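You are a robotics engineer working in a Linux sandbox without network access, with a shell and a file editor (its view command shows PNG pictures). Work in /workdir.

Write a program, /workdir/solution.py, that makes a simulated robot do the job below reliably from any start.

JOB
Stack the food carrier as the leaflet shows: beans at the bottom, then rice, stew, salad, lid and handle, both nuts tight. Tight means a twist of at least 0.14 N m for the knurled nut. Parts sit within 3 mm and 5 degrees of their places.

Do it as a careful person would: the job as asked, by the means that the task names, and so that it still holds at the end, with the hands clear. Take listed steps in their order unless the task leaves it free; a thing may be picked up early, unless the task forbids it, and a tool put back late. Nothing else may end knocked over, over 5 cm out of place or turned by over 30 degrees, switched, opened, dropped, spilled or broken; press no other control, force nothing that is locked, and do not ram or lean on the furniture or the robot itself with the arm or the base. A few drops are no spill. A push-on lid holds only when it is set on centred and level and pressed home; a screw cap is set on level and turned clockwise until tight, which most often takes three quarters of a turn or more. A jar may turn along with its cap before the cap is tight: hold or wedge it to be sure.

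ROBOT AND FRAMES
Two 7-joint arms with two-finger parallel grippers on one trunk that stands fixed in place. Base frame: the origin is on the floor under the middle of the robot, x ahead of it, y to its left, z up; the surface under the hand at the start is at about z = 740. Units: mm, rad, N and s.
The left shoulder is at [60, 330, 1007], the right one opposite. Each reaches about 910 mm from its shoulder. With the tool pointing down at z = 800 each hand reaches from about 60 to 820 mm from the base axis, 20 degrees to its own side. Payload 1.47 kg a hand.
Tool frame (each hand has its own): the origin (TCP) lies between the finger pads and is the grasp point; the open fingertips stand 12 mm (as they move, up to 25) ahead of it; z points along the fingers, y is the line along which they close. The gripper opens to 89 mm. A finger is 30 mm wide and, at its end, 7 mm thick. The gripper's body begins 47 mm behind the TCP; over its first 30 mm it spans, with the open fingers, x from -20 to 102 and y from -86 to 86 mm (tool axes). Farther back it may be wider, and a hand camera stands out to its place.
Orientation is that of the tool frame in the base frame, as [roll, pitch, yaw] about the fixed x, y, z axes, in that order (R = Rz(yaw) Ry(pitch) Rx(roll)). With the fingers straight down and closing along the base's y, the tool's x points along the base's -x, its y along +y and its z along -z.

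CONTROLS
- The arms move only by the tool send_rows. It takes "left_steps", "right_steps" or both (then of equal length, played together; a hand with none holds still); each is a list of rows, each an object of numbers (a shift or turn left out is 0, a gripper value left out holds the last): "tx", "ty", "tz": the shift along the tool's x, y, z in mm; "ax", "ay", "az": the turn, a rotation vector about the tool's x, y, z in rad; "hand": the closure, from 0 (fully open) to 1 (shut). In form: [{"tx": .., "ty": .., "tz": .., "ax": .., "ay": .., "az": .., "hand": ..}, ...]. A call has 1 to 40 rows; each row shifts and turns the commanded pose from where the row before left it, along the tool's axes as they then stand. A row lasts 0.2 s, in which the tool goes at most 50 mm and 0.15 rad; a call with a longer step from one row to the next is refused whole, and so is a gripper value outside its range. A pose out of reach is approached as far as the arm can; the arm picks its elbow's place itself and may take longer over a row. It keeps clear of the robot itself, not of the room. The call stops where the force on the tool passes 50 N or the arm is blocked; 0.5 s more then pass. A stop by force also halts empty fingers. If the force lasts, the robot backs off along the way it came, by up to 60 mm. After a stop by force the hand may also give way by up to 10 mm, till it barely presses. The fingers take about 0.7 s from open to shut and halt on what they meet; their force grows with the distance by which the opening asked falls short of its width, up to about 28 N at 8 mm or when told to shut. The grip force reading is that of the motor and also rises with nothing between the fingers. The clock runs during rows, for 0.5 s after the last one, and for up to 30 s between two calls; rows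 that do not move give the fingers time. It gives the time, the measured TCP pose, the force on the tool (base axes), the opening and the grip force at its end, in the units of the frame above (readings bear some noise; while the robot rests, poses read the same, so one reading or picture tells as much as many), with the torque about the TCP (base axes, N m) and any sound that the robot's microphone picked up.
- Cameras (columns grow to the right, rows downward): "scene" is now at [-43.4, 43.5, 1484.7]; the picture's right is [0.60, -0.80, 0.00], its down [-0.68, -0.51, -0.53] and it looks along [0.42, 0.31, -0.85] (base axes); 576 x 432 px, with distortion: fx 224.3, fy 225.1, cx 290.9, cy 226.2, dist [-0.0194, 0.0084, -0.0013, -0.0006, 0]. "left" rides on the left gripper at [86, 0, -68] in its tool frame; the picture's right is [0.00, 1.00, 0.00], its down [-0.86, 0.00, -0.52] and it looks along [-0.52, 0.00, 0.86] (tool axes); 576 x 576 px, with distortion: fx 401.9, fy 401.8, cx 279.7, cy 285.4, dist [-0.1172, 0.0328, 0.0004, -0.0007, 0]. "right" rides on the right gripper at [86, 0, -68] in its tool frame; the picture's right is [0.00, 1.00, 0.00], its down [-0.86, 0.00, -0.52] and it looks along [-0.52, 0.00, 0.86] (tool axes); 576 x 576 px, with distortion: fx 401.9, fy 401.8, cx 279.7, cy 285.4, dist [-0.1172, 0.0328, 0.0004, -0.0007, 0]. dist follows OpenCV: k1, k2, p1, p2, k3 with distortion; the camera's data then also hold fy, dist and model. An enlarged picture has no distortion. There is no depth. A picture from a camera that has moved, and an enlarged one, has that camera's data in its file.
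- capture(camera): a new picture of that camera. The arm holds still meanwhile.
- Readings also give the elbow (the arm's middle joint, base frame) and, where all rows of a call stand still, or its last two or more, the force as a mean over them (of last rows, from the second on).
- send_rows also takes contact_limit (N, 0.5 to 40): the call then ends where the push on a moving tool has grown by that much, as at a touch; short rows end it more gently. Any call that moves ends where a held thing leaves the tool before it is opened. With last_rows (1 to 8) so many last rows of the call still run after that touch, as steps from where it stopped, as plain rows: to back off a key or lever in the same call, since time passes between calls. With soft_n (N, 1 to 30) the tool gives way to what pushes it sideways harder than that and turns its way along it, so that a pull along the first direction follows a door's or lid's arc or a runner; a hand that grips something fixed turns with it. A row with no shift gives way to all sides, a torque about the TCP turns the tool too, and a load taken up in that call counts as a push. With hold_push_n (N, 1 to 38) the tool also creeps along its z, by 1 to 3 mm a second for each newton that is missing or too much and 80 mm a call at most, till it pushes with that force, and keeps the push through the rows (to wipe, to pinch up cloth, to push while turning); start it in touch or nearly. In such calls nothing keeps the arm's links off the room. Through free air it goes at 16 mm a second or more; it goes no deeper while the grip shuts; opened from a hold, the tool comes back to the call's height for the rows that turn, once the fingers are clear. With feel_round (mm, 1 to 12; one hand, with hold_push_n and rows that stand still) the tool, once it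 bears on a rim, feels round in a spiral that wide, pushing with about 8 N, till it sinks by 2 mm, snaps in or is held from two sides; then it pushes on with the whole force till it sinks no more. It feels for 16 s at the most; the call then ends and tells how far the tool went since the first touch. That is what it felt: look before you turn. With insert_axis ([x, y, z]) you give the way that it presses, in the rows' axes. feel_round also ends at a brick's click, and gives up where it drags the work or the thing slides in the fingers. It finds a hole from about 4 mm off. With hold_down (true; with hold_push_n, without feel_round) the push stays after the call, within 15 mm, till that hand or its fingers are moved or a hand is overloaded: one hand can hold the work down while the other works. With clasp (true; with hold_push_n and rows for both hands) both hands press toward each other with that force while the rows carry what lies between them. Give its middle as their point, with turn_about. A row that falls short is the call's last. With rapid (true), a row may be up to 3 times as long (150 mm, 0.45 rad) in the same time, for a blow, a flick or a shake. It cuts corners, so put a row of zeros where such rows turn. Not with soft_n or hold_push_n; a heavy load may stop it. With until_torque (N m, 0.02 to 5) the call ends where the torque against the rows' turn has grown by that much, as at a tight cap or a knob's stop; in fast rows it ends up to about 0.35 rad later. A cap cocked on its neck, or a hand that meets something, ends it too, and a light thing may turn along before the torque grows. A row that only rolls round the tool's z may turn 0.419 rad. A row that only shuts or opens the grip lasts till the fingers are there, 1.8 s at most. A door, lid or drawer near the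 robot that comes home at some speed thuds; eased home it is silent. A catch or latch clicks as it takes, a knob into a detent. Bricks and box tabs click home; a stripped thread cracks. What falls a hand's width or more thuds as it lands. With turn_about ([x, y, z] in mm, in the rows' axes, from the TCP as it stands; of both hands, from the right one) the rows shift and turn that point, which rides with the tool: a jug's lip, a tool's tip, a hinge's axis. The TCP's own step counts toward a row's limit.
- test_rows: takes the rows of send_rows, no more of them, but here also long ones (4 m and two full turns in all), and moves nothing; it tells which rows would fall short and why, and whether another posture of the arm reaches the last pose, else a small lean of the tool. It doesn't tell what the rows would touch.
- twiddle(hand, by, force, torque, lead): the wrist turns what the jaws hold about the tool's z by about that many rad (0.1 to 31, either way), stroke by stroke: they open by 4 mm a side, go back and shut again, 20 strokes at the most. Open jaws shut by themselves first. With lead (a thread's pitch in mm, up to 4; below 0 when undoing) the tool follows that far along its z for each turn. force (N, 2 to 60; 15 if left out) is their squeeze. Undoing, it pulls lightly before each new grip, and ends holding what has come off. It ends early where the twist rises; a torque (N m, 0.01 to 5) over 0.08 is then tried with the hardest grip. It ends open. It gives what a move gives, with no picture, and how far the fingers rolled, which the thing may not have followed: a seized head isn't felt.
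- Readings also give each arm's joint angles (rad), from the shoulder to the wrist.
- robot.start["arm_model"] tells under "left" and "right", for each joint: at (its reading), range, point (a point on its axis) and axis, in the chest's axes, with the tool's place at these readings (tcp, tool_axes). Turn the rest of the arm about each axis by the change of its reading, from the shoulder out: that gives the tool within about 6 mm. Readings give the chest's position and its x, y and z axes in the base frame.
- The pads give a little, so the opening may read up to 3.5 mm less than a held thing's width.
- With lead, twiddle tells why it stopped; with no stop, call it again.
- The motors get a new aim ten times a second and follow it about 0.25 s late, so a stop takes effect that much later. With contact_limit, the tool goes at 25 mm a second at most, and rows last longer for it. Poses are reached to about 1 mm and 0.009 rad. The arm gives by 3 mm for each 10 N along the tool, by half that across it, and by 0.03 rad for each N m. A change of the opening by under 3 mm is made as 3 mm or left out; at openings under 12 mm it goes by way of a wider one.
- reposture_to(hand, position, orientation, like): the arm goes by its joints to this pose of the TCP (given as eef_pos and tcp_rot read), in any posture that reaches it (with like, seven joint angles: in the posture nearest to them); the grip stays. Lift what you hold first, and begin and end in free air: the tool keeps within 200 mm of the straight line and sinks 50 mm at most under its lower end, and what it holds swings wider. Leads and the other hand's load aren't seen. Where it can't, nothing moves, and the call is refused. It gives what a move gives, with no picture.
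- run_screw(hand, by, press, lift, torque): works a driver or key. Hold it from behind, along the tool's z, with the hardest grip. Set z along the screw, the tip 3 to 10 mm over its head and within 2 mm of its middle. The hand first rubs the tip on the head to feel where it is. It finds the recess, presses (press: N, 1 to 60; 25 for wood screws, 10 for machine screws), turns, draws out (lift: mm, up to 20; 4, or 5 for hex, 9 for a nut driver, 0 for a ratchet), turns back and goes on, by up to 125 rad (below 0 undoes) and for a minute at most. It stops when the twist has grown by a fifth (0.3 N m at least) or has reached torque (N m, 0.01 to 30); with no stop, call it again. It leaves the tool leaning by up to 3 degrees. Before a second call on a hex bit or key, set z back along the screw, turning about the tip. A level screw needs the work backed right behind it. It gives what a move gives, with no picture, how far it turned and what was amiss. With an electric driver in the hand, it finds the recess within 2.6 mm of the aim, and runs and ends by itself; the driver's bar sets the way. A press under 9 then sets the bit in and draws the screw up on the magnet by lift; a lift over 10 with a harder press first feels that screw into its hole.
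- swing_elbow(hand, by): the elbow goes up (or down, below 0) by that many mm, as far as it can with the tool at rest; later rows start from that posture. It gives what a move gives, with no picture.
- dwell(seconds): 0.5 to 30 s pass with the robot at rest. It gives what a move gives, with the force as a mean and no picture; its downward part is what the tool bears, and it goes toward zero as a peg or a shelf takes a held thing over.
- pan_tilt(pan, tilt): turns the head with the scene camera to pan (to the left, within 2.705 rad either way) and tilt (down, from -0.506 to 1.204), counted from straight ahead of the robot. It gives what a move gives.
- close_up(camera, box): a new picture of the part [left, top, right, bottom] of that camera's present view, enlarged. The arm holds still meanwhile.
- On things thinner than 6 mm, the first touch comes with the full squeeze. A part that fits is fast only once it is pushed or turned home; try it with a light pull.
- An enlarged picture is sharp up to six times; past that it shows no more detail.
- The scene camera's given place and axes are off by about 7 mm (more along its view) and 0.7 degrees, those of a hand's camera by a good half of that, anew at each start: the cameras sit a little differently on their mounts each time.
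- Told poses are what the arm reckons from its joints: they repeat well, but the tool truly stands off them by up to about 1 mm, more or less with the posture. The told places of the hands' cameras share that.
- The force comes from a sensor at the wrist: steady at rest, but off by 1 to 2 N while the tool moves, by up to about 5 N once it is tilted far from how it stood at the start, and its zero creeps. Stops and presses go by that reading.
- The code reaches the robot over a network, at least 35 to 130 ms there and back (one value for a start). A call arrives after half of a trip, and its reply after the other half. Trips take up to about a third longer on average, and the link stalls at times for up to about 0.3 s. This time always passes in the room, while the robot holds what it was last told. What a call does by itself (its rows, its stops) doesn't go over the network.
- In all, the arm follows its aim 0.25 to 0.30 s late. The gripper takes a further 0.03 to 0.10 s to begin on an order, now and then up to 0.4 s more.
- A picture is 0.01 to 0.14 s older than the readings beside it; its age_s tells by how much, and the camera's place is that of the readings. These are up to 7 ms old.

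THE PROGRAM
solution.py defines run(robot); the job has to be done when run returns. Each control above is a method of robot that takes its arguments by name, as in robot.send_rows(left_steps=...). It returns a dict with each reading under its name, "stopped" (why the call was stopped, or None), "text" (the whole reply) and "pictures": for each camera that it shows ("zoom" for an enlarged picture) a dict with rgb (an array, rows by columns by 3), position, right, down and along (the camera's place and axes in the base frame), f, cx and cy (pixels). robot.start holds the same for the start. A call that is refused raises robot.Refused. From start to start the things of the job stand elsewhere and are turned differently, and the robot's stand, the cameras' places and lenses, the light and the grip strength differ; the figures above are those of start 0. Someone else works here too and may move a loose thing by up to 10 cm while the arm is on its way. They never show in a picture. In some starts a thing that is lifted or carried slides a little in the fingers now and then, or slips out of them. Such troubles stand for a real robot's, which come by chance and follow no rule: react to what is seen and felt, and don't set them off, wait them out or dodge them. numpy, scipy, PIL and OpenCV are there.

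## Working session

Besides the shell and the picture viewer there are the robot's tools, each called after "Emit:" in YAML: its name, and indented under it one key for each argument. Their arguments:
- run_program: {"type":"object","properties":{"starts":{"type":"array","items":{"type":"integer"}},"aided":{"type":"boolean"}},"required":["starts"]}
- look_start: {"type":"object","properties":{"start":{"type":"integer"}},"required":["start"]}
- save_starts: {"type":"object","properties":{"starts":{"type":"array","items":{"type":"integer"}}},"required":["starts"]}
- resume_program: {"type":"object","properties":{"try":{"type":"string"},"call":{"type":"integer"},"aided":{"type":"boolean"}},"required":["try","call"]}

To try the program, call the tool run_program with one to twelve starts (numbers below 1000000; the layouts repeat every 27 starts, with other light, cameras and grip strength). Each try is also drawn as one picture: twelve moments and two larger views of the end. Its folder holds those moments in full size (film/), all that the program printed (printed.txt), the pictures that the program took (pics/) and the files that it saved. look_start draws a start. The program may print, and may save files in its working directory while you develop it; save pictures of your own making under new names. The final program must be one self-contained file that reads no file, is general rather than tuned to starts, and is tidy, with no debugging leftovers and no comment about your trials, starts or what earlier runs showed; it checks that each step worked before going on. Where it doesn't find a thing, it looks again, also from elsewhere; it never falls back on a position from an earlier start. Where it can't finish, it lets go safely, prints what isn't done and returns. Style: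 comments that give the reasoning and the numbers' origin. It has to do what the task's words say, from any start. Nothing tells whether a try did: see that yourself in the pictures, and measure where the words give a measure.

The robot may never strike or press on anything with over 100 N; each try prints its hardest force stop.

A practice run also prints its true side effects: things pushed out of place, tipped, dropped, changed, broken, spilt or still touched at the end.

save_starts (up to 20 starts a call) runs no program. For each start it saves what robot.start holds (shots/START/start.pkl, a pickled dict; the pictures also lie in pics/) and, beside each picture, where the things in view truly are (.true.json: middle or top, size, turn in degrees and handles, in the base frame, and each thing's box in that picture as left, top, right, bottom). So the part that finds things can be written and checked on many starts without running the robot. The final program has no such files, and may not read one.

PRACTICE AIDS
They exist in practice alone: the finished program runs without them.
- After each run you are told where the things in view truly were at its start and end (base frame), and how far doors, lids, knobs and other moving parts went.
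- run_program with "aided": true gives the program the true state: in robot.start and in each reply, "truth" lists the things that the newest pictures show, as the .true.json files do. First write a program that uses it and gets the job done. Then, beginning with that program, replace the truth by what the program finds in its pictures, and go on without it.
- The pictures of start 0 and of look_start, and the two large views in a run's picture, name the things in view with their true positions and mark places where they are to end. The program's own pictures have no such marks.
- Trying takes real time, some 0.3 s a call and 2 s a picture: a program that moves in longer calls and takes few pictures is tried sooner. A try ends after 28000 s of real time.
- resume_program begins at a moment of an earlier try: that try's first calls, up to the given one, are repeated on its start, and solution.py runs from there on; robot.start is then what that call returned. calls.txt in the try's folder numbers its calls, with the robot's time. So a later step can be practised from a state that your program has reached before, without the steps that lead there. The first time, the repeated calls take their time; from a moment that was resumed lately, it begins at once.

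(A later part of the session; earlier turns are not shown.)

```bash
cd /workdir && cat src/p4*.py | head -520
```

```text
# ---------------------------------------------------------------- the job
# Where each part's origin ends up, in the frame's frame, in the leaflet's order.
SEATS = {**{name: [0, 0, DISH_FLOOR + level * PAN_PITCH] for level, name in enumerate(PANS)},
         "lid": [0, 0, 165.3], "handle": [0, 0, 165.3 + KNOB_TOP],
         "nut 1": [ROD_X, 0, 194.0], "nut 2": [-ROD_X, 0, 194.0]}
ROUND = ("lid", "nut")
# A nut drops this far down before its thread takes; under the thread the rod
# is a little thicker, and a hole that rubs on it catches at that step.
NUT_START, THREAD_END = 200.4, 191.0
STROKE = 2.3                      # the wrist screws from this roll to its opposite
# Twists: one that a free nut doesn't reach, the task's 0.14 N m with twice the
# sensor's noise on top, and one beyond which there is no need to go.
SEATED, TIGHT, AMPLE = 0.12, 0.16, 0.3
PADS = 16.0                       # the fingers press this far ahead of the TCP
# The width that the fingers meet, and how far they open to get round it.
GRIPS = {**{name: (4.5, 27.0) for name in PANS}, "lid": (2 * KNOB_RADIUS, 62.0),
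         "handle": (2 * BAR_RADIUS, 36.0), "nut": (2 * NUT_RADIUS, 42.0)}
GRIP_BY_THE_ENDS, GRIP_BY_THE_STRAP = (2 * BAR_END, FULL_OPENING), (STRAP_TOP, 27.0)
# Azimuth from the shoulder and distance of the views over the table; those
# after the first three are for things that these don't show.
OVERVIEWS = [(0.75, 580), (0.15, 580), (-0.45, 580), (-0.15, 430), (0.45, 430), (1.05, 500),
             (0.5, 700), (-0.2, 700), (-0.8, 600)]


class Job:
    def __init__(self, robot):
        self.arm, self.other = Arm(robot, "left"), Arm(robot, "right")
        self.finder, self.carrier_view = None, None
        self.ground = []        # where things have been seen to stand on the table
        self.places = {}        # the loose things and the frame, in the base frame
        self.stack = {}         # the parts on the carrier, in the frame's frame
        self.held, self.in_hand = None, None      # a name, and its pose in the tool frame
        self.width, self.opening = None, None     # of the grip, as in GRIPS
        self.spot = None        # where on the table the load can be stood if need be
        self.last_seen = None   # the place of the part that is being worked on

    # ------------------------------------------------------------ keeping clear
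    def obstacles(self, but):
        things = {**self.places, **{name: self.frame @ pose for name, pose in self.stack.items()}}
        return np.vstack([np.zeros((0, 3))] + [pose.place(SKINS[kind(name)])
                                               for name, pose in things.items() if name not in but])

    def clearance(self, tools, opening=None, but=(), loaded=True):
        """How near wrist, hand and load come to the things round them, up to 40 mm."""
        points, least = self.obstacles(but), 40.0
        hand = hand_blocks(self.arm.opening if opening is None else opening)
        for tool in tools:
            near = tool.local(points[length(points - tool.place([0, 0, -100])) < 260])
            if len(near):
                wrist = length(near - tool.local(self.arm.wrist(tool))).min() - Arm.WRIST_RADIUS
                least = min(least, max(wrist, 0.0), *(block.gap(near) for block in hand))
                if self.held and loaded:
                    near = self.in_hand.local(near)
                    least = min(least, *(block.gap(near) for block in BLOCKS[kind(self.held)]))
        return least

    def on_table(self, point):
        """The table is convex: all between the things that stand on it is table too."""
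        return cv2.pointPolygonTest(cv2.convexHull(np.float32(self.ground)), point[:2].tolist(), False) > 0

    def cruising_height(self):
        """The TCP's height at which fingers and load pass 14 mm over the carrier."""
        top = SEATS["handle"][2] + BAR_Z + BAR_RADIUS if "handle" in self.stack else ROD_TOP
        hang = self.in_hand.place(SKINS[kind(self.held)])[:, 2].max() if self.held else 0.0
        return TABLE + top + 14 + max(hang, 30.0)

    def travel(self, goal, opening=None, low=False, step=None):
        """Up, across and down, by a detour if the leaflet or the rods are in the way."""
        arm, cruise = self.arm, self.cruising_height()
        if self.held not in PANS:
            arm.unwind()
        step = step or (24.0 if self.held else 42.0)      # food is carried at 120 mm a second
        enough = min(20.0, self.clearance([goal], opening)) - 1.5
        best = (-np.inf, None)
        for height, inward in [(TABLE, 0)] * low + [(cruise + higher, inward)
                                                    for inward in (0, 70, 140) for higher in (0, 70)]:
            top = arm.drawn_in(arm.aim.at_height(max(arm.aim.p[2], height)))
            corners = [top, arm.drawn_in(top, inward),
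                       arm.drawn_in(goal.at_height(max(goal.p[2], height)), inward), goal]
            # Straight up is the way the hand came; only the rest needs judging.
            gap = self.clearance([top] + arm.through(corners, step), opening)
            if gap > best[0] + 1:
                best = (gap, corners)
            if gap >= enough:
                break
        if best[0] < np.clip(enough, 0.5, 4.0):
            raise Trouble("there is no free way")
        arm.run(arm.through([arm.aim] + best[1], step) or [goal], opening)

    def park(self):
        self.travel(self.arm.parked())

    # ------------------------------------------------------------ seeing
    @property
    def frame(self):
        return self.places["frame"]

    def look(self):
        """A picture; it also tells how the load now lies in the fingers."""
        view = self.arm.look()
        if self.held:
            self.see_load(view)
            view.hide(view.tool @ self.in_hand, [block.skin() for block in BLOCKS[kind(self.held)]])
        return view

    def see_load(self, view):
        name, before = kind(self.held), view.tool @ self.in_hand
        if abs(self.arm.opening - self.width) > 3.0:
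            raise Trouble("the fingers have lost their hold")
        # Between the pads a load can slide and pivot, and do little else.
        spread = hinged_spread(before, view.tool.backed(-PADS), [2.5, 0.8, 3], [0.025, 0.04, 0.025])
        if name in PANS:          # a pan slides sideways by turning about its middle
            spread[0] = np.append(0 * UP, before.R[:, 2] * 2.5 / RIM_IN)
        result = fit([view], OUTLINES[name], before, 0.35 * spread)
        if not result.good(0.72, 0.2):
            result = best_fit([view], OUTLINES[name], (
                (before.nudged(np.array([sideways, 0, down, 0, pivot, 0]) @ spread), spread)
                for pivot in (0, 2.5, -2.5) for down in (0, 2, 4, -2) for sideways in (0, 2, -2)))
        if not result.good(0.68, 0.2):
            raise Trouble("it doesn't lie in the fingers as it should")
        self.in_hand = view.tool.inverse() @ result.pose

    def overview(self, azimuth, radius):
        # Leaning by 0.54 rad, the hand's camera looks straight down, from 480 mm.
        self.travel(self.arm.posed(self.arm.at(azimuth, radius, ALOFT), lean=0.54), FULL_OPENING)
        return self.look()

    def missing(self):
        return [name for name in ("frame", *SEATS)
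                if name not in self.places and name not in self.stack and name != self.held]

    def admit(self, found):
        """Enter new finds on the map, the best first, if their place is free."""
        for what, result in sorted(found, key=lambda find: -find[1].quality * find[1].seen ** 0.3):
            names = [name for name in self.missing() if kind(name) == what]
            # Two parts' middles are at least their half widths apart.
            taken = any(apart(result.pose.p, pose.p)
                        < 0.8 * (BLOCKS[what][0].half[1] + BLOCKS[kind(other)][0].half[1])
                        for other, pose in self.places.items() if other != "leaflet")
            if names and not taken:
                self.places[names[0]] = result.pose
                self.ground.append(result.pose.p[:2])

    def survey(self):
        """Find all things, and with their help the camera's true place."""
        arm = self.arm
        arm.go(arm.drawn_in(arm.aim.at_height(ALOFT)))
        views = [self.overview(*where) for where in OVERVIEWS[:3]]
        self.finder = Finder(views, arm.shoulder)
        self.admit([find for view in views for find in self.finder.find(view, OUTLINES)])
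        for where in OVERVIEWS[3:]:
            if self.missing():
                views.append(self.overview(*where))
                self.admit(self.finder.find(views[-1], map(kind, self.missing())))
        if "frame" not in self.places:
            raise Trouble("the frame is nowhere to be seen")
        leaflet = self.finder.leaflet(views, self.frame)
        if leaflet:
            self.places["leaflet"] = leaflet
        over = self.frame.p - 30 * heading(arm.azimuth(self.frame.p)) + (ROD_TOP + 64) * UP
        for roll in (-2.0, 0.0, 2.0):
            self.travel(arm.drawn_in(arm.posed(over, roll)))
            views.append(self.look())
        parts = {name: pose for name, pose in self.places.items() if name != "leaflet"}
        for doubt in (1.0, 0.3):
            calibrate(arm.mount, views, parts, doubt)
        arm.mount.known = True
        self.places.update(parts)

    def refresh(self, view):
        """Check the map against a picture: things may have been moved or dropped."""
        for name, pose in list(self.places.items()):
            if name in SEATS and self.in_plain_sight(view, OUTLINES[kind(name)], pose):
                spread = flat_spread(3.0, 0.03 * (kind(name) not in ROUND))
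                result = fit([view], OUTLINES[kind(name)], pose, spread)
                if self.finder.confirms(view, kind(name), result):
                    self.places[name] = result.pose
                else:
                    del self.places[name]
        if self.missing():
            self.admit(self.finder.find(view, map(kind, self.missing())))
        if not fit([view], self.carrier_outline, self.frame, flat_spread(2.0, 0.02)).good(0.5, 0.0):
            frame = self.find_carrier(view)
            if frame and apart(frame.p, self.frame.p) > 6:
                self.places["frame"] = frame
                raise Trouble("the carrier has been moved")

    def in_plain_sight(self, view, outline, pose):
        """Mostly in the picture, seen fairly steeply, and not past the carrier or the leaflet."""
        eye, edges = view.camera.p, Edges(view, outline, pose)
        if edges.count < 0.6 * edges.total or apart(eye, pose.p) > 0.8 * (eye[2] - pose.p[2]):
            return False
        tall = self.obstacles([name for name in SEATS if name not in self.stack])
        return length(tall[::3, None] - np.linspace(pose.p + 50 * UP, eye, 20)).min() > 30

    def lookouts(self, point):
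        """Views of the table, the first of them over this point if there is one."""
        if point is not None:
            radius = np.clip(apart(point, self.arm.shoulder) - 90, 380, 700)
            yield self.overview(self.arm.azimuth(point), radius)
        for where in OVERVIEWS:
            yield self.overview(*where)

    def search(self, name):
        """Make sure that a loose part is on the map."""
        if name not in self.places:
            for view in self.lookouts(self.last_seen):
                self.refresh(view)
                if name in self.places:
                    return
            raise Trouble("it is nowhere to be seen")

    # ------------------------------------------------------------ seeing the carrier
    def top(self):
        """The carrier's topmost wide part, and its pose in the frame's frame."""
        names = [name for name in self.stack if kind(name) != "nut"]
        return (names[-1], self.stack[names[-1]]) if names else ("frame", Pose([0, 0, 0], np.eye(3)))

    def carrier_outline(self, eye):
        name, pose = self.top()
        edges = [posed_outline(OUTLINES[name], pose, eye)]
        if name == "lid":         # it is round: the ears under it show the turn
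            edges.append(posed_outline(lambda e: past_rim(PAN_EARS, e, PAN_HEIGHT),
                                       self.stack[PANS[-1]], eye))
        if name == "handle":
            lid = arc(pose.local(self.stack["lid"].place(LID_EDGE * UP)), LID_RADIUS, 80)
            edges.append(posed_outline(lambda e: past_handle(lid, e), pose, eye))
        edges = np.vstack(edges)
        for nut in (pose.p for name, pose in self.stack.items() if kind(name) == "nut"):
            edges = edges[apart(sighted_at(edges, eye, nut[2] + NUT_TOP / 2), nut) > NUT_RADIUS + 4]
        return edges

    def find_carrier(self, view):
        """The frame's rough pose, wherever the picture shows the carrier; or None."""
        name, top = self.top()
        if "lid" in self.stack:
            plan = Plan(view, TABLE, SEATS["lid"][2] + LID_EDGE)
            places = plan.best_places(arc([0, 0, 0], LID_RADIUS, 120), [0.0], 0.15, 3)
        else:
            places = [standing(result.pose.p) for _, result in self.finder.find(view, [name], TABLE + top.p[2])]
        result = best_fit([view], self.carrier_outline, (
            (self.finder.turned(view, self.carrier_outline, place), flat_spread(2.5, 0.04)) for place in places))
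        if not result or not result.good(0.6):
            return None
        # Both ends look alike; the rods keep their names.
        return standing(result.pose.p, self.frame.yaw + wrap(result.pose.yaw - self.frame.yaw, np.pi))

    def find_tip(self, view, near):
        """The tip of a rod within about 8 mm of this point; or None.

        Steel on steel, it shows well enough in an enlarged picture only.
        """
        shifts = [0 * UP] + [4.5 * heading(angle) for angle in np.arange(6) * np.pi / 3]
        starts = [(Pose(near + shift, np.eye(3)), flat_spread(2.0)) for shift in shifts]
        close_up = self.arm.close_up(view, near)
        result = best_fit([close_up], tip_outline, starts)
        if result.good(0.72, 0.7):
            return result.pose.p
        # Where the rod's end is as grey as the strap behind it, it fits no better
        # than the hole does.  Then it has to be where the part's hole puts it.
        result = fit([close_up], tip_outline, starts[0][0], flat_spread(1.0))
        return result.pose.p if result.good(0.52, 0.7) and apart(result.pose.p, near) < 2.2 else None

    def measure_rods(self):
        """Measure the frame by its rods, with an empty hand; tells the view, or None."""
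        arm = self.arm
        # From beside the line of the rods, the camera sees both alike and the top part whole.
        over = arm.posed(self.frame.p, wrap(self.frame.yaw + np.pi / 2 - arm.azimuth(self.frame.p), np.pi))
        self.travel(arm.drawn_in(over.shifted(-25 * over.R[:, 0]).at_height(self.cruising_height() + 20)))
        view = self.look()
        rough = fit([view], self.carrier_outline, self.frame, flat_spread(3.0, 0.04))
        frame = rough.pose if rough.good(0.5) else self.find_carrier(view)
        tips = (frame or self.frame).place([[ROD_X, 0, ROD_TOP], [-ROD_X, 0, ROD_TOP]])
        # A nut hides its rod; the handle under it then has to do.
        tips = [tip if frame and shows_nut(view, Pose(tip - 9 * UP, np.eye(3))) else self.find_tip(view, tip)
                for tip in tips]
        if any(tip is None for tip in tips) or abs(apart(*tips) - 2 * ROD_X) > 2.5:
            return None
        self.places["frame"] = standing(np.mean(tips, axis=0), bearing(tips[0] - tips[1]))
        return view

    def measure_carrier(self):
        """Measure the frame, wherever it has got to; tells the view."""
        if self.carrier_view and self.carrier_view.tool is self.arm.pose:
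            return self.carrier_view      # the hand hasn't stirred since it was taken
        view, lookouts = self.measure_rods(), self.lookouts(self.frame.p)
        while not view:
            far = next(lookouts, None)
            if not far:
                raise Trouble("the carrier is nowhere to be seen")
            frame = self.find_carrier(far)
            if frame:
                self.places["frame"] = frame
                view = self.measure_rods()
        self.carrier_view = view
        return view

    def inspect(self, name):
        """Measure the carrier and look whether this part sits on it."""
        view = self.measure_carrier()
        seat = self.stack.pop(name, Pose(SEATS[name], np.eye(3)))
        if name in self.places:
            return False
        if kind(name) == "nut":
            if shows_nut(view, self.frame @ seat.at_height(ROD_TOP - 9)):
                self.stack[name] = seat
            return name in self.stack
        part = fit([view], OUTLINES[name], self.frame @ seat, flat_spread(2.5, 0.04 * (name != "lid"), 3.0, 0.03))
        if self.finder.confirms(view, name, part):
            # At this height and level, a part is on the rods or in the pan below,
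            # which leaves it less play than the task allows.
            pose = self.frame.inverse() @ part.pose
            miss = pose.p - SEATS[name]
            if length(miss[:2]) < 4 and abs(miss[2]) < 2.5 and pose.tilt < 0.06:
                self.stack[name] = pose
            else:
                self.places[name] = part.pose
        return name in self.stack

    def sight_rod(self, seat):
        """Measure a rod again with the wrist as it will be over the seat: that
        takes out what is left of the camera's and the arm's errors."""
        arm, tool = self.arm, self.frame @ seat @ self.in_hand.inverse()
        # A nut's own rod, else the one on the camera's side.
        side = np.sign(seat.p[0] or tool.R[:, 0] @ self.frame.R[:, 0])
        expected = self.frame.place([side * ROD_X, 0, ROD_TOP])

        def merit(pose):
            sight = (pose @ self.in_hand).local(np.linspace(pose.place(CAMERA), expected, 30))
            free = min(block.gap(sight) for block in BLOCKS[kind(self.held)])
            return min(free, 9.0) + min(arm.slack(pose), 0.0)

        # The tip is to lie nearly under the camera, where its height hardly counts.
        poses = [Pose(expected - tool.R @ [x, y, 0], tool.R).at_height(self.cruising_height())
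                 for x, y in ((55, 0), (62, 32), (62, -32), (78, 35), (78, -35))]
        self.travel(arm.drawn_in(max(poses, key=merit)))
        tip = self.find_tip(self.look(), expected)
        if tip is None or apart(tip, expected) > 3.5:
            raise Trouble("the rod isn't where it was")
        self.places["frame"] = self.frame.shifted(tip - expected)

    # ------------------------------------------------------------ picking up
    def by_the_wall(self, place, at, side, lean=0.0):
        """A grasp on a pan, this angle from an ear; the fingertips stay 1 mm over the food."""
        tips = 56.3 * heading(at) + (FOOD_TOP + 1 + FINGER_SIDE * np.sin(lean)) * UP
        axes = turn_z(at - side * np.pi / 2) @ turn([0, -lean, 0]) @ DOWN
        return place @ Pose(tips, axes).backed(finger_reach(GRIPS[PANS[0]][1]))

    def leaning(self, point, leans, opening):
        """Poses that lean outward, to reach farther, with the fingertips' lower corner at a point."""
        for lean in leans:
            for swerve in (0.0, 0.25, -0.25, 0.5, -0.5):      # to pass the leaflet
                axes = turn_z(swerve) @ self.arm.posed(point, lean=lean).R
                # The more upright a finger, the more of its width counts.
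                short = max(1.0, FINGER_SIDE - 20 * lean) * heading(self.arm.azimuth(point) + swerve)
                yield Pose(point - short - axes @ [-FINGER_SIDE, 0, finger_reach(opening)], axes)

    def grasps(self, name, place):
        """The tool poses in which an upright part can be lifted."""
        if name in PANS:
            # 72 degrees from an ear, the hand passes the rods and its camera sees that ear.
            return [self.by_the_wall(place, ear + side * np.radians(72), side)
                    for ear in (0, np.pi) for side in (1, -1)]
        if name == "handle":
            # The bar is round, so the hand may lean over it, away from the carrier.
            return [place @ Pose(BAR_Z * UP, turn_z(ear) @ turn([lean, 0, 0]) @ DOWN).backed(7)
                    for ear in (0, np.pi) for lean in np.arange(-4, 5) * 0.2]
        floor, width = place.place([0, 0, LID_FACE + 1.2 if name == "lid" else 2.5]), GRIPS[kind(name)][0]
        return [self.arm.posed(floor + finger_reach(width) * UP, roll) for roll in (0.0, 0.8, -0.8, 1.6, -1.6)] \
            + list(self.leaning(floor, np.arange(0.15, 1.0, 0.07), width))

    def by_the_ends(self, place):
        """The grasp on a fallen handle's bar; leaning toward the strap, it can tip the handle up."""
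        bar = standing(place.place(BAR_Z * UP), bearing(place.R[:, 2]), TABLE + 2)
        tips = bar @ Pose([0, 0, 0], turn([0, 0.4, 0]) @ DOWN) @ Pose([-12, 0, 0], np.eye(3))
        return tips.backed(finger_reach(2 * BAR_END) + 1)

    def grips(self, name):
        """The kinds of grip for a part, the best first, each with its grasps."""
        place = self.places[name]
        if not has_fallen(place):
            return [(GRIPS[kind(name)], self.grasps(name, place))]
        # Where the bar's ends can't be got at, the handle is moved by its strap first.
        down = turn([-np.pi / 2, 0, 0])
        strap = [place @ Pose([52 * end, 5, STRAP_TOP / 2],
                              down @ turn_z(np.pi * (end > 0)) @ turn([0, -lean, 0]) @ DOWN).backed(PADS + 2)
                 for end in (1, -1) for lean in (0.0, 0.5)]
        return [(GRIP_BY_THE_ENDS, [self.by_the_ends(place)]), (GRIP_BY_THE_STRAP, strap)]

    def handholds(self, name):
        """Like grips(), but good only for sliding a part along the table."""
        place = self.places[name]
        if name in PANS:
            return [(GRIPS[name], [self.by_the_wall(place, ear + np.radians(at), side, lean)
                                   for ear in (0, np.pi) for at in range(40, 141, 20)
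                                   for side in (1, -1) for lean in (0.0, 0.3, 0.6)])]
        if name == "lid":         # shut fingers, on the near side of its face
            point = place.p - 46 * heading(self.arm.azimuth(place.p)) + (LID_FACE + 1) * UP
            return [((0.0, 0.0), self.leaning(point, (0.7, 0.85, 1.0), 0.0))]
        if name == "handle" and not has_fallen(place):
            return [(GRIP_BY_THE_ENDS, [
                place @ Pose(BAR_Z * UP, turn_z(side * np.pi / 2) @ turn([0, lean, 0]) @ DOWN).backed(8)
                for side in (1, -1) for lean in (0.3, -0.3, 0.6, -0.6)])]
        return self.grips(name)

    def settings(self, name, in_hand):
        """The seats (in the frame's frame) that differ in the part's turn only."""
        if kind(name) not in ROUND:
            return [Pose(SEATS[name], turn_z(yaw)) for yaw in (0, np.pi)]
        point = np.array(SEATS[name], float)
        if name == "lid":
            point[:2] = self.stack[PANS[-1]].p[:2]
        outward = self.arm.azimuth(self.frame.place(point)) - self.frame.yaw
        return [Pose(point, turn_z(outward + roll - in_hand.inverse().yaw)) for roll in (0, 0.8, -0.8)]

    def ease(self, tools, opening, but):
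        """How much room and reach these tool poses leave, in mm; below 0 if none."""
        slack = min(self.arm.slack(tool) for tool in tools)
        roll = max(abs(self.arm.attitude(tool)[0]) for tool in tools)
        if slack < 0 or roll > Arm.ROLL:
            return -1.0
        gap = self.clearance(tools, opening, but, loaded=False)
        return min(gap, 25.0) + min(slack, 30.0) / 4 + (Arm.ROLL - roll) if gap > 3 else -1.0

    def approach(self, tool):
        """The pose from which the hand takes its last look before a grasp, and the grasp."""
        return [self.arm.drawn_in(tool.backed(40)), tool]

    def best_setting(self, name, in_hand):
        """The seat that is easiest for this grip, and its ease."""
        best = (-1.0, None)
        for seat in self.settings(name, in_hand):
            low = self.frame @ seat @ in_hand.inverse()
            high = low.raised(ROD_TOP + 8 - seat.p[2])
            tools = [low.raised(by) for by in np.linspace(0, high.p[2] - low.p[2], 6)]
            ease = self.ease(tools, GRIPS[kind(name)][0 if kind(name) == "nut" else 1],
                             [name, *self.stack])
            if ease > best[0] and low.tilt < (0.5 if name == "handle" else 0.12):
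                best = (ease, seat)
        return best

    def best_grasp(self, name, grips):
        """In the part's frame, the grasp that suits both ends of the way, else its start; or None."""
        def merit(tool):
            ease = self.ease(self.approach(tool), self.opening, [name])
            if ease < 0:
                return -np.inf
            onward = self.best_setting(name, tool.inverse() @ self.places[name])[0]
            return ease - 30 * tool.tilt + (onward if onward >= 0 else -100)

        for (self.width, self.opening), tools in grips:
            tool = max(tools, key=merit)
            if merit(tool) > -np.inf:
                return self.places[name].inverse() @ tool
        return None

    def sight_part(self, name, grasp):
        """Go to a part, looking at it from high up and once more from just above."""
        arm, expected = self.arm, self.places[name]
        over = (expected @ grasp).backed(40)
        self.travel(arm.drawn_in(over.at_height(max(over.p[2], self.cruising_height()))), self.opening)
        self.refresh(self.look())
        if name not in self.places or apart(self.places[name].p, expected.p) > 15:
            raise Trouble("it isn't where it was")
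        self.travel(self.approach(self.places[name] @ grasp)[0], low=True)
        spread = flat_spread(2.5, 0.03 * (kind(name) not in ROUND), 0.7)
        view = self.look()
        result = fit([view], OUTLINES[kind(name)], self.places.pop(name), spread)
        if not self.finder.confirms(view, kind(name), result):
            raise Trouble("it isn't where it was")
        return result.pose

    def pick(self, name, grasp):
        """Close the fingers on a part."""
        arm, self.last_seen = self.arm, self.places[name].p
        if arm.mount.known:
            tool = self.sight_part(name, grasp) @ grasp
        else:                     # the right hand goes by what the left one's camera has seen
            tool = self.places.pop(name) @ grasp
            self.travel(self.approach(tool)[0], self.opening)
        arm.go(arm.drawn_in(tool.backed(30)), 10.0)
        if arm.feel(tool, 5.0, 4.0) and tool.local(arm.pose.p)[2] < -4:
            self.let_go()
            raise Trouble("the fingers met something on their way")
        arm.follow([arm.aim])
        arm.grip(0.0)
        if abs(arm.opening - self.width) > 3.0:
            self.let_go()
            raise Trouble("the fingers didn't close on it")
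        self.held, self.in_hand = name, grasp.inverse()

    def change_hands(self):
        try:
            self.park()
        finally:
            self.arm, self.other = self.other, self.arm

    def drag(self, name):
        """Slide a part that can't be lifted where it is to a place nearby where it can."""
        def merit(shift):
            end = self.places[name].shifted(shift)
            return self.on_table(end.p) * max(self.ease(self.approach(tool), GRIPS[kind(name)][1], [name])
                                              for tool in self.grasps(name, end))

        shifts = [far * heading(angle) for far in (50, 100) for angle in np.arange(0, 2 * np.pi, 0.3)]
        shifts.sort(key=merit, reverse=True)
        if not self.best_grasp(name, self.handholds(name)) and self.other.azimuth(self.places[name].p) < 0.6:
            self.change_hands()
        arm = self.arm
        try:
            grasp = self.best_grasp(name, self.handholds(name))
            if not grasp:
                raise Trouble("it is out of reach")
            self.pick(name, grasp)
            arm.feel(arm.aim.raised(-5), 1.0, 3.0)      # to bear on it lightly
            for shift in shifts:
                way = arm.between(arm.aim, arm.aim.shifted(shift), 4.0)
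                if arm.slack(way[-1]) >= 0 and self.clearance(way[::3]) > 3:
                    return arm.run(way)
```

```bash
cd /workdir && sed -n 520,809p src/p4.py
```

```text
                    return arm.run(way)
        finally:
            if self.held:
                self.let_go()
            if arm.side == "right":
                self.change_hands()

    # ------------------------------------------------------------ carrying
    def stances(self, spot, seat):
        """How the load might be stood on a spot: if it can, turned as it is to be set on."""
        arm, part = self.arm, self.arm.aim @ self.in_hand
        if (self.width, self.opening) == GRIP_BY_THE_ENDS:
            # Within 30 degrees of upright, the handle rocks onto its heavy strap.
            pose = Pose(spot, arm.posed(spot, lean=1.0).R @ self.in_hand.R)
            return [pose.raised(TABLE - pose.place(SKINS["handle"])[:, 2].min())]
        if has_fallen(part):
            poses = [standing(spot, arm.azimuth(spot) + np.pi / 2 + roll) @ ON_ITS_SIDE
                     for roll in (0, 0.8, -0.8, 1.6, -1.6, 2.2, -2.2)]
            return [pose for pose in poses
                    if self.ease(self.approach(self.by_the_ends(pose)), FULL_OPENING, []) > 20]
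        if seat:
            return [standing(spot, (self.frame @ seat).yaw)]
        if kind(self.held) in ROUND:
            return [standing(spot, part.yaw + arm.azimuth(spot) - arm.azimuth(part.p))]
        # Ears across the arm's direction leave the choice of either side.
        return [standing(spot, arm.azimuth(spot) + side * np.pi / 2) for side in (1, -1)]

    def free_spot(self):
        """A pose beside the carrier in which the load can stand."""
        arm, part = self.arm, self.arm.aim @ self.in_hand
        seat = self.best_setting(self.held, self.in_hand)[1]
        spots = [standing(self.frame.p + radius * heading(angle)).p
                 for radius in range(160, 341, 30) for angle in np.arange(0, 2 * np.pi, 0.2)]
        spots = [spot for spot in spots if 330 < apart(spot, arm.shoulder) < 670 and self.on_table(spot)]
        best = (-1.0, part)
        for spot in sorted(spots, key=lambda spot: apart(spot, part.p) + 2 * apart(spot, self.frame.p)):
            for pose in self.stances(spot, seat):
                column = [(pose @ self.in_hand.inverse()).raised(by) for by in range(0, 221, 55)]
                if all(map(arm.can_take, column)):
                    gap = self.clearance(column, self.opening)
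                    if gap > best[0] + 2:
                        best = (gap, pose)
            if best[0] >= 25:
                break
        return best[1]

    def carry(self, grasp):
        """Bring the load up beside the carrier, checking on the way that the grip holds.

        Over free table it is carried low, as one carries what might spill.
        False if it can't be set on the carrier in this grip.
        """
        arm, name = self.arm, self.held

        def check():
            self.look()
            slid = self.in_hand.local(PADS * UP)[2] - grasp.place(PADS * UP)[2]
            if slid > 3.5:        # sag and the pads' give account for up to 2 mm
                raise Trouble("it has slid in the fingers")

        self.spot = self.free_spot()
        arm.go(arm.drawn_in(arm.aim.raised(16)), 5.0)
        check()
        tool = self.spot @ self.in_hand.inverse()
        way = arm.between(arm.aim, tool.raised(16), 24.0)
        if self.clearance(way) > 8:
            arm.run(way)
            check()
        if not self.best_setting(name, self.in_hand)[1]:
            return False
        self.travel(arm.drawn_in(tool.at_height(self.cruising_height())))
        check()
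        return True

    # ------------------------------------------------------------ putting down
    def let_go(self):
        """Open, and draw the fingers straight back out of the way."""
        arm, self.held = self.arm, None
        arm.grip(self.opening)
        arm.go(arm.drawn_in(arm.aim.backed(34)), 12.0)

    def set_down(self):
        """Stand the load on its spot, gently: the grip may be failing."""
        arm, tool = self.arm, self.spot @ self.in_hand.inverse()
        way = arm.aim.step_to(tool)
        if length(way[:2]) > 20 or way[2] < -70 or length(way[3:]) > 0.3:
            # A pan that has swung down in the fingers hangs up to 70 mm lower.
            self.travel(tool.raised(70), low=True, step=12.0)
        arm.feel(tool.raised(-3), 3.0, 4.0)
        self.last_seen = self.spot.p
        self.let_go()

    def line_up(self, seat, height):
        """Bring the load over its seat, its underside at this height in the frame."""
        arm, target = self.arm, self.frame @ seat.at_height(height)
        self.travel(target @ self.in_hand.inverse())
        for _ in range(3):
            self.look()
            marks = self.marks()
            if apart((arm.pose @ self.in_hand).place(marks), target.place(marks)).max() < 0.9:
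                return
            arm.go(target @ self.in_hand.inverse(), 3.0)

    def marks(self):
        """The points of the load that have to be over their places: its holes, or its middle."""
        name = kind(self.held)
        return [[0, 0, 0]] if name in ROUND else [[side * ROD_X, 0, HOLE_Z[name]] for side in (1, -1)]

    def lower(self, seat, rest, stages):
        """Feel the load down till it rests at this height in the frame.

        Each stage is a height, a step and a force.  Where the load catches it
        is lifted off, levelled and shifted a little, each time another way.
        """
        arm, nudge, catches = self.arm, np.zeros(3), 0

        def tool(height):
            return (self.frame @ seat.at_height(height) @ self.in_hand.inverse()).shifted(nudge)

        def reached():
            marks = np.array(self.marks())
            return (self.frame.local((arm.pose @ self.in_hand).place(marks)) - marks)[:, 2].max()

        for number, (height, step, force) in enumerate(stages):
            while True:
                arm.feel(tool(height), step, force)
                if number == 0 and self.held != "lid":
                    self.look()   # an ear on a rod's tip may just tip the load in the fingers
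                stuck_at = reached()
                if stuck_at < max(height, rest) + 2.0:
                    break
                arm.go(arm.aim.raised(4), 4.0)
                catches += 1
                if catches > 9:
                    raise Trouble(f"it sticks {stuck_at - rest:.0f} mm over its seat")
                self.look()
                # Steps of 2.4 rad spread evenly over the holes' play.
                nudge = 0.57 * np.sqrt(catches) * heading(2.4 * catches)
                arm.go(tool(stuck_at + 3), 3.0)

    def put_on(self, name):
        """Set the load on the carrier."""
        seat = self.best_setting(name, self.in_hand)[1]
        self.sight_rod(seat)
        rest = NUT_START if kind(name) == "nut" else seat.p[2]
        stages = [(rest - 2, 1.2, 4.0 if name == "handle" else 6.0)]
        if name in PANS:
            # Slowly over the rods' ends: a miss shows as a touch before it can
            # cock the pan in the fingers, which takes about 4 N on an ear.
            stages[:0] = [(THREAD_END - 3 - HOLE_Z[name], 1.2, 3.0), (rest + 9, 5.0, 5.0)]
        self.line_up(seat, rest + 12 if name == "lid" else ROD_TOP + 4 - HOLE_Z[kind(name)])
        self.lower(seat, rest, stages)
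        if name in PANS:
            self.draw_nearer()
        self.stack[name], self.last_seen = seat.at_height(rest), self.frame.place(seat.p)
        self.let_go()

    def draw_nearer(self):
        """With a pan still in the grip, slide the carrier in till a nut can be set on either rod."""
        arm = self.arm
        tools = [arm.posed(self.frame.place([side * ROD_X, 0, ROD_TOP + 46])) for side in (1, -1)]
        need = max(length(arm.drawn_in(tool).p - tool.p) for tool in tools)
        if need > 0:
            shift = -(need + 3) * heading(arm.azimuth(self.frame.p))
            arm.go(arm.aim.shifted(shift), 2.0)
            self.places["frame"] = self.frame.shifted(shift)

    # ------------------------------------------------------------ the nuts
    def sight_nut(self, name):
        """Measure the nut under the hand from two sides, as the wrist rolls back."""
        arm, views, guess = self.arm, [], self.frame @ self.stack[name]
        for roll in (min(arm.attitude(arm.aim)[0], 0.0), STROKE):
            arm.spin(roll)
            views.append(self.look())
            views[-1].hide(self.frame @ self.stack["handle"], [BLOCKS["handle"][1].skin()])
        result = best_fit(views, nut_outline, ((guess.raised(by), flat_spread(2.0, 0.0, 2.5, 0.02))
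                                               for by in (0, 5, -5, 10)), 0.7)
        if not result.good(0.55, 0.25):
            raise Trouble("it isn't to be seen on its rod")
        # The turning fingers draw the carrier about a little.
        self.places["frame"] = self.frame.shifted((result.pose.p - guess.p) * [1, 1, 0])
        self.stack[name] = self.stack[name].raised(result.pose.p[2] - guess.p[2])
        return standing(result.pose.p, z=result.pose.p[2])

    def tighten(self, zero):
        """Turn the gripped nut on in small steps; tells the greatest twist that it bore.

        After a stop by torque the wrist springs back, which loosens the nut, so
        the last turn is a plain one.  The fingers slip on the knurl before
        anything can come to harm; 0.6 rad take them over its next ridge.
        """
        arm, most = self.arm, 0.0
        for _ in range(12):
            arm.follow([arm.aim @ Pose([0, 0, 0], turn_z(0.05))])
            most = max(most, arm.moment[2] - zero)
            if most > AMPLE:
                break
        return most

    def screw(self, name):
        """Turn a nut down its rod till it is tight."""
        arm, bottom = self.arm, TABLE + SEATS[name][2]

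        def tool(tips):
            point = standing(self.frame.place(self.stack[name].p), z=bottom + tips).p
            return arm.posed(point + finger_reach(2 * NUT_RADIUS) * UP,
                             np.clip(arm.attitude(arm.aim)[0], -STROKE, STROKE))

        # Opened by just 2.5 mm a side, the fingers turn clear of the handle's bar.
        loose, seated = 2 * NUT_RADIUS + 5, False
        self.travel(tool(34), loose)
        for stroke in range(20):      # the 6.5 turns of thread take nine
            nut, zero = self.sight_nut(name), arm.moment[2]
            gap = nut.p[2] - bottom
            if gap > NUT_START - SEATS[name][2] + 3:
                self.places[name] = nut
                del self.stack[name]
                raise Trouble("it hasn't sunk on to its thread")
            # Fingertips 5 mm over the strap cover the knurl all the way down.
            if stroke == 0 or apart(arm.pose.p, nut.p) > 1.2:
                arm.feel(tool(5), 4.0, 5.0)
            arm.grip(0.0)
            # The pictures give the gap to about 1.5 mm; a nut that binds higher isn't home.
            if seated and self.tighten(zero) >= TIGHT and gap < 2.5:
                return self.let_go()
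            # A stop comes 0.25 s late: near the end, turn slowly.
            seated = arm.spin(-STROKE, Arm.ROW_ROLL if gap > 1.8 else 0.1, until_torque=SEATED)
            arm.grip(loose)
        raise Trouble("it doesn't get tight")

    # ------------------------------------------------------------ the whole
    def bring(self, name):
        """Bring a loose part to its seat, taking a new grip on the way if need be."""
        for _ in range(4):
            self.search(name)
            grasp = self.best_grasp(name, self.grips(name))
            if not grasp:
                self.drag(name)
                continue
            self.pick(name, grasp)
            if self.carry(grasp):
                return self.put_on(name)
            self.set_down()
        raise Trouble("no grip on it suits its seat")

    def assemble(self, name):
        """Get a part to its seat, unless it is there already, and see that it sits right."""
        if not self.inspect(name):
            self.bring(name)
            if not self.inspect(name):
                raise Trouble("it doesn't sit in its place")
        if kind(name) == "nut":
            self.screw(name)

    def insist(self, what, attempts, step, *arguments):
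        """Take a step again and again till it works; False if it never does.

        Each attempt begins with an empty hand: a load is stood on the table first.
        """
        for _ in range(attempts):
            try:
                if self.held:
                    self.set_down()
                step(*arguments)
                return True
            except Exception as trouble:      # whatever it was, a fresh look is the remedy
                print(f"{what}: {trouble}")
                if self.held and self.arm.opening < self.width - 2.0:     # it has slipped out
                    self.last_seen, self.held = (self.arm.pose @ self.in_hand).p, None
        return False

    def work(self):
        """Do the job and take the hand away; tells the parts that were seen to be in place."""
        done = []
        self.insist("right hand", 2, self.other.go, self.other.parked())
        if self.insist("survey", 3, self.survey):
            for name in SEATS:
                self.last_seen = None
                if self.insist(name, 10, self.assemble, name):
                    done.append(name)
                elif kind(name) != "nut":     # only the second nut doesn't rest on the part before it
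                    break
        self.insist("left hand", 3, self.park)
        return done


def run(robot):
    done = Job(robot).work()
    undone = [name for name in SEATS if name not in done]
    print("Not done: " + ", ".join(undone) if undone else "The carrier is stacked and both nuts are tight.")
```

```bash
cd /workdir && cat src/p3.py; cat dev/hook.py
```

```text
# ---------------------------------------------------------------- the arm
ALOFT = TABLE + 380     # there the hand is over 100 mm above the leaflet, the tallest thing


class Trouble(Exception):
    """A step didn't work out, in a way that is worth another attempt."""


class Arm:
    """One arm, moved by poses of its tool.

    The tool's turn is told by its roll, the angle from the arm's outward
    direction to the camera's side, and by its lean away from the shoulder.
    """

    # From the arm's model: the TCP lies 247 mm ahead of the wrist and 76 mm
    # beside it, and the arm stretches to 649 mm.  A straight arm settles slowly.
    WRIST_BACK, WRIST_ASIDE, STRETCH = 247.0, 76.0, 641.0
    WRIST_RADIUS = 70.0   # of its housing
    FOLDED = 380.0        # short of its stretch by more, the arm is in its own way
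    # The last joint turns 3.05 rad either way; the elbow's swing uses some of it.
    ROLL = 2.6
    ROW_TURN, ROW_ROLL, ROWS = 0.14, 0.41, 40      # just under the limits of send_rows

    def __init__(self, robot, side):
        self.robot, self.side, self.mount = robot, side, Mount()
        self.mirror = 1 if side == "left" else -1
        chest = Pose(robot.start["chest position"], np.transpose(robot.start["chest axes"]))
        self.shoulder = chest.place(robot.start["arm_model"][side]["point"][0])
        self.read(robot.start)
        # Rows are steps from the commanded pose, which is never told: `aim` is
        # the estimate of it, and `fixes` counts the readings that it rests on.
        self.aim, self.fixes = self.pose, 1
        self.stuck = False

    def read(self, reply):
        def reading(name):
            return np.array(reply[f"{self.side}_{name}"])
        self.pose = Pose(reading("eef_pos"), Rotation.from_euler("xyz", reading("tcp_rot")).as_matrix())
        self.force, self.moment = reading("force"), reading("moment")
        self.opening = float(reading("grip_width"))
        self.forearm_joint = reading("joint angles")[4]
        self.last_joint = reading("joint angles")[6] * self.mirror
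        return reply["stopped"]

    # Geometry.
    def azimuth(self, point):
        return bearing(point - self.shoulder)

    def at(self, azimuth, radius, z):
        return self.shoulder * [1, 1, 0] + radius * heading(azimuth) + z * UP

    def posed(self, point, roll=0.0, lean=0.0):
        azimuth = self.azimuth(point)
        return Pose(point, turn(-lean * heading(azimuth + np.pi / 2)) @ turn_z(azimuth + roll) @ DOWN)

    def parked(self):
        """A pose high up and close in, out of the other arm's way."""
        roll = np.clip(self.attitude(self.aim)[0], -self.ROLL, self.ROLL)
        return self.posed(self.at(0.1, 280, ALOFT - 20), roll)

    def attitude(self, pose):
        """The tool's roll, and its swing: the turn from straight down, in axes that roll along."""
        axis = np.cross(-UP, pose.R[:, 2])
        swing = axis * pose.tilt / max(length(axis), 1e-9)
        yaw = bearing(turn(-swing) @ pose.R[:, 0])
        return wrap(yaw - self.azimuth(pose.p)), swing @ turn_z(yaw)

    def wrist(self, pose):
        """The middle of the wrist: behind the tool, and beside it toward the shoulder."""
        side = heading(bearing(pose.local(self.shoulder)))
        return pose.place(self.WRIST_ASIDE * side - self.WRIST_BACK * UP)

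    def slack(self, pose):
        """By how much the arm could stretch farther at this pose."""
        return self.STRETCH - length(self.wrist(pose) - self.shoulder)

    def can_take(self, pose):
        return 0 <= self.slack(pose) <= self.FOLDED and abs(self.attitude(pose)[0]) <= self.ROLL

    def drawn_in(self, pose, more=0.0):
        """The pose, brought as much nearer as the arm needs to reach it."""
        inward = -heading(self.azimuth(pose.p))
        while self.slack(pose) < 0 and apart(pose.p, self.shoulder) > 300:
            pose = pose.shifted(2 * inward)
        return pose.shifted(more * inward)

    def between(self, start, end, step):
        """A pose a row, on a straight line.

        The wrist rolls the way that is open to it, and a level load stays level.
        """
        (roll, swing), (end_roll, end_swing) = self.attitude(start), self.attitude(end)
        if length(turn_vector(start.R.T @ self.aim.R)) < 0.1:
            # Half a turn is the same either way round; the joint tells which it is.
            roll = self.last_joint + wrap(roll - self.last_joint)
        yaw = roll + self.azimuth(start.p)
        by = end_roll + self.azimuth(end.p) - yaw
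        if abs(wrap(by)) < 0.1 and abs(roll) > self.ROLL:
            by = wrap(by)
        count = int(np.ceil(max(length(end.p - start.p) / step, 1e-3,
                                np.hypot(by, length(end_swing - swing)) / self.ROW_TURN)))
        return [Pose(start.p + share * (end.p - start.p),
                     turn_z(yaw + share * by) @ turn(swing + share * (end_swing - swing)) @ DOWN)
                for share in np.arange(1, count + 1) / count]

    def through(self, corners, step):
        """A pose a row, from corner to corner."""
        way = []
        for start, end in zip(corners, corners[1:]):
            if length(start.step_to(end)) > 1e-6:
                # A row at rest keeps the lagging arm from cutting the corner.
                way += way[-1:] + self.between(start, end, step)
        return way

    # Motion.
    def rows(self, poses, opening=None):
        rows = []
        for before, after in zip([self.aim] + poses, poses):
            step = before.inverse() @ after
            rows.append(dict(zip(("tx", "ty", "tz", "ax", "ay", "az"),
                                 np.round([*step.p, *turn_vector(step.R)], 6).tolist())))
            if opening is not None:
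                rows[-1]["hand"] = 1 - opening / FULL_OPENING
        return rows

    def follow(self, poses, opening=None, **stops):
        """Go through the poses; True if one of the stops asked for ended the way."""
        for first in range(0, len(poses), self.ROWS):
            some = poses[first:first + self.ROWS]
            rows = {self.side + "_steps": self.rows(some, opening)}
            stopped = self.read(self.robot.send_rows(**rows, **stops))
            if not stopped:
                self.aim = some[-1]
                continue
            if "row's line" in stopped:
                self.aim = self.nearest_on([self.aim] + some)
            else:
                self.aim, self.fixes = self.pose, 1
            if "asked" not in stopped:
                raise Trouble(stopped.split(";")[0])
            return True
        return False

    def nearest_on(self, way):
        """The pose on this way that is nearest to the tool."""
        weights, best = np.repeat([1.0, 100.0], 3) ** 2, []      # a rad counts as 100 mm
        for before, after in zip(way, way[1:]):
            step, gone = before.step_to(after), before.step_to(self.pose)
            share = np.clip(gone * step @ weights / max(step ** 2 @ weights, 1e-9), 0, 1)
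            best.append(((gone - share * step) ** 2 @ weights, before.nudged(share * step)))
        return min(best, key=lambda pair: pair[0])[1]

    def go(self, goal, step=35.0, opening=None):
        self.run(self.between(self.aim, goal, step), opening)

    def run(self, poses, opening=None):
        """Go through free air, and make sure of arriving."""
        goal = poses[-1]
        # The arm lags by 0.3 s: a row at rest lets it arrive before a picture.
        self.follow(poses + [goal], opening)
        for _ in range(3):
            miss = self.pose.step_to(goal)
            if length(miss[:3]) < 4 and length(miss[3:]) < 0.03:
                return
            self.rest(1.0)
            self.aim, self.fixes = self.pose, 1
            self.follow(self.between(self.aim, goal, 20.0) + [goal])
        self.aim, self.stuck = self.pose, True
        raise Trouble("the arm doesn't get to its aim")

    def unwind(self):
        """Take the usual posture again if the arm is stuck or its wrist has flipped over.

        It can flip where the hand leans into line with the forearm, and that
        uses up the range of the last joint.  The hand swings, so it rises first.
        """
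        if abs(self.forearm_joint) < 1.8 and not self.stuck:
            return
        self.follow(self.between(self.aim, self.drawn_in(self.aim.at_height(ALOFT)), 30.0))
        azimuth = self.azimuth(self.pose.p)
        goal = self.posed(self.at(azimuth, 440, ALOFT), lean=0.54)
        if self.pose.p[2] > ALOFT - 130:
            try:
                self.read(self.robot.reposture_to(
                    hand=self.side, position=goal.p.tolist(),
                    orientation=Rotation.from_matrix(goal.R).as_euler("xyz").tolist(),
                    like=[-azimuth * self.mirror, -0.3, 0, 1.6, 0, 1.0, 0]))      # elbow up, no twist
            except self.robot.Refused as refusal:
                print(f"the arm keeps its posture: {refusal}")
        self.aim, self.fixes, self.stuck = self.pose, 1, False

    def feel(self, goal, step, force):
        """Go gently toward a pose; True if the tool met something."""
        return self.follow(self.between(self.aim, goal, step), contact_limit=force)

    def spin(self, roll, step=ROW_ROLL, **stops):
        """Turn the tool about its own z to this roll."""
        by = self.attitude(self.aim)[0] - roll
        count = int(abs(by) / step) + 1
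        poses = [self.aim @ Pose([0, 0, 0], turn_z(by * (row + 1) / count)) for row in range(count)]
        return self.follow(poses + poses[-1:], **stops)

    def grip(self, opening):
        self.follow([self.aim], opening)

    def rest(self, seconds):
        self.read(self.robot.dwell(seconds=seconds))

    def look(self):
        picture = self.robot.capture(camera=self.side)["pictures"][self.side]
        view = View(picture, self.mount, self.pose, self.opening)
        # The tool stops up to 1 mm off its aim, now here, now there.  Chasing
        # that would double it, so the aim follows the mean of the last few.
        self.pose, self.fixes = view.tool, min(self.fixes + 1, 4)
        self.aim = self.aim.nudged(self.aim.step_to(self.pose) / self.fixes)
        return view

    def close_up(self, view, point):
        """The part of the present view round this point, enlarged four times."""
        half = len(view.rgb) // 8
        u, v = np.clip(view.project(point), half, len(view.rgb) - half).astype(int).tolist()
        reply = self.robot.close_up(camera=self.side, box=[u - half, v - half, u + half, v + half])
        return CloseUp(reply["pictures"]["zoom"], view)

# ======== DEV HOOK (not in the final file)
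import pickle as _pk, sys as _sys, time as _time, traceback as _tb, builtins as _bi
np.set_printoptions(suppress=True,precision=2,linewidth=200)
_LOG=open('log.txt','w',buffering=1); _S=dict(n=0,clock=0,truth={},job=None,ov=0)
def _log(*a): _bi.print(f"[{_S['n']:3d} {_S['clock']:5.0f}]",*a,file=_LOG)
def print(*a):
    _log('PRINT',*a); _bi.print(f"[{_S['n']}]",*a)
    if _sys.exc_info()[0] not in (None,Trouble): _log(_tb.format_exc())
_NM={'black bean pan':'beans','white rice pan':'rice','red stew pan':'stew','green salad pan':'salad','carrier frame':'frame','carrier lid':'lid','carrying handle':'handle','knurled nut':'nut'}
class _Spy:
    def __init__(s,r): s._r=r; s.start=r.start; s.Refused=r.Refused
    def __getattr__(s,k):
        f=getattr(s._r,k)
        def g(**a):
            o=f(**a); _S['n']+=1; _S['clock']=o.get('clock',_S['clock'])
            if k in('capture','close_up'):
                if 'truth' in o and k=='capture': _log('   truth',' '.join(f"{_NM[t['name']]}({t['centre'][0]:.0f},{t['centre'][1]:.0f},{t['foot_top_z'][0]:.0f},y{t['yaw']:.0f},t{t['tilt']:.0f})" for t in o['truth'] if t['name'] in _NM))
            else:
                rows=a.get('left_steps',[]); e={x:y for x,y in a.items() if 'steps' not in x}
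                _log(k,len(rows),e or '',o['left_eef_pos'],'J7',o['left_joint angles'][6],'J56',o['left_joint angles'][4:6],'F',o['left_force'],'M',o['left_moment'],'w',o['left_grip_width'],(o['stopped'] or '').replace('stopped in ','').replace(' (left hand)','').replace('the force on the tool changed by as much as was asked','TOUCH').replace('the commanded pose now lies on the row\'s line, as far along as the tool got',''))
            return o
        return g
_fit=fit
def fit(views,outline,guess,spread):
    r=_fit(views,outline,guess,spread); fr=_sys._getframe(1)
    if fr.f_code.co_name=='best_fit': fr=fr.f_back
    if fr.f_code.co_name=='find_carrier' and r.quality<.6: return r
    who=fr.f_code.co_name
    if who not in('guesses','find','calibrate') and (who!='refresh' or r.quality<.6 or length(r.pose.p-guess.p)>2):
        nm=fr.f_locals.get('name',''); d=r.pose.p-guess.p
        _log(f'   fit {who} {nm} q{r.quality:.2f} s{r.seen:.2f} at',r.pose.p.round(1),f'yaw{np.degrees(r.pose.yaw):.1f} tilt{np.degrees(r.pose.tilt):.1f} d',d.round(1),np.degrees(turn_vector(r.pose.R@guess.R.T)).round(1),f"ov{_S['ov']}")
        if (who!='refresh' or r.quality<.6) and (who not in('see_load','find_tip') or _S.get('lastov')!=_S['n'] or r.quality>.7):
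            _S['lastov']=_S['n']
            ims=[]
            for v in views:
                im=np.ascontiguousarray(v.rgb[...,::-1].astype(np.uint8)); px=v.project(r.pose.place(outline(r.pose.local(v.camera.p))[:,0]))
                for (a,b),ok in zip(px,v.shows(px)):
                    if 0<=a<im.shape[1]-1 and 0<=b<im.shape[0]-1: im[int(round(b)),int(round(a))]=(0,255,255) if ok else (255,0,255)
                ims.append(im)
            cv2.imwrite(f"ov{_S['ov']}.jpg",np.hstack(ims),[1,92])
        _S['ov']+=1
    return r
def _trace(name):
    f=getattr(Job,name)
    def g(s,*a,**k):
        _S['job']=s; _log('>>',name,*[x for x in a if isinstance(x,(str,float,int))])
        if name=='assemble' and _S.get('asm')!=a[0]: _S['asm']=a[0]; _pk.dump(_state(s),open(f"state_{a[0].replace(' ','')}.pkl",'wb'))
        o=f(s,*a,**k)
        if name=='survey': _log('mount',s.arm.mount.error[:3],s.arm.mount.error[3:]*1000,{k:v.p[:2].round().tolist() for k,v in s.places.items()})
        if name=='measure_rods': _log('   frame',o is not None,s.frame.p,round(np.degrees(s.frame.yaw),1))
        if name=='sight_rod': _log('   frame',s.frame.p)
        if name in('inspect','assemble','screw','tighten'): _log('<<',name,o if not isinstance(o,Pose) else (o.p,o.tilt))
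        if name=='inspect' and a[0] in s.stack: _log('   rel',s.stack[a[0]].p-SEATS[a[0]],np.degrees(s.stack[a[0]].tilt))
        return o
    setattr(Job,name,g)
def _state(s):
    P=lambda d:{k:(v.p,v.R) for k,v in d.items()}; m=s.arm.mount.on_tool()
    return dict(n=_S['n'],places=P(s.places),stack=P(s.stack),err=s.arm.mount.error,told=(m.p,m.R),finder=s.finder.__dict__,ground=s.ground)
def _restore(robot,path):
    d=_pk.load(open(path,'rb')); st=dict(robot.start)
    if 'arm_model' not in st: st['arm_model']=_pk.load(open('/workdir/shots/0/start.pkl','rb'))['arm_model']
    st.update(robot.dwell(seconds=.5)); robot.start=st
    j=Job(robot); P=lambda d:{k:Pose(*v) for k,v in d.items()}
    j.places,j.stack,j.ground=P(d['places']),P(d['stack']),list(np.reshape(d['ground'],(-1,2))); m=j.arm.mount; m.error,m.known,m.told=d['err'],True,[Pose(*d['told'])]*20
    j.finder=Finder.__new__(Finder); j.finder.__dict__.update(d['finder']); _S['n']=d['n']+1
    return j
for _n in ('survey','search','pick','carry','drag','set_down','measure_rods','sight_rod','line_up','lower','inspect','screw','tighten','assemble','let_go','park'):
    if hasattr(Job,_n): _trace(_n)
_run=run
def run(robot):
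    try: _run(_Spy(robot))
    except Exception: _log(_tb.format_exc()); raise
```

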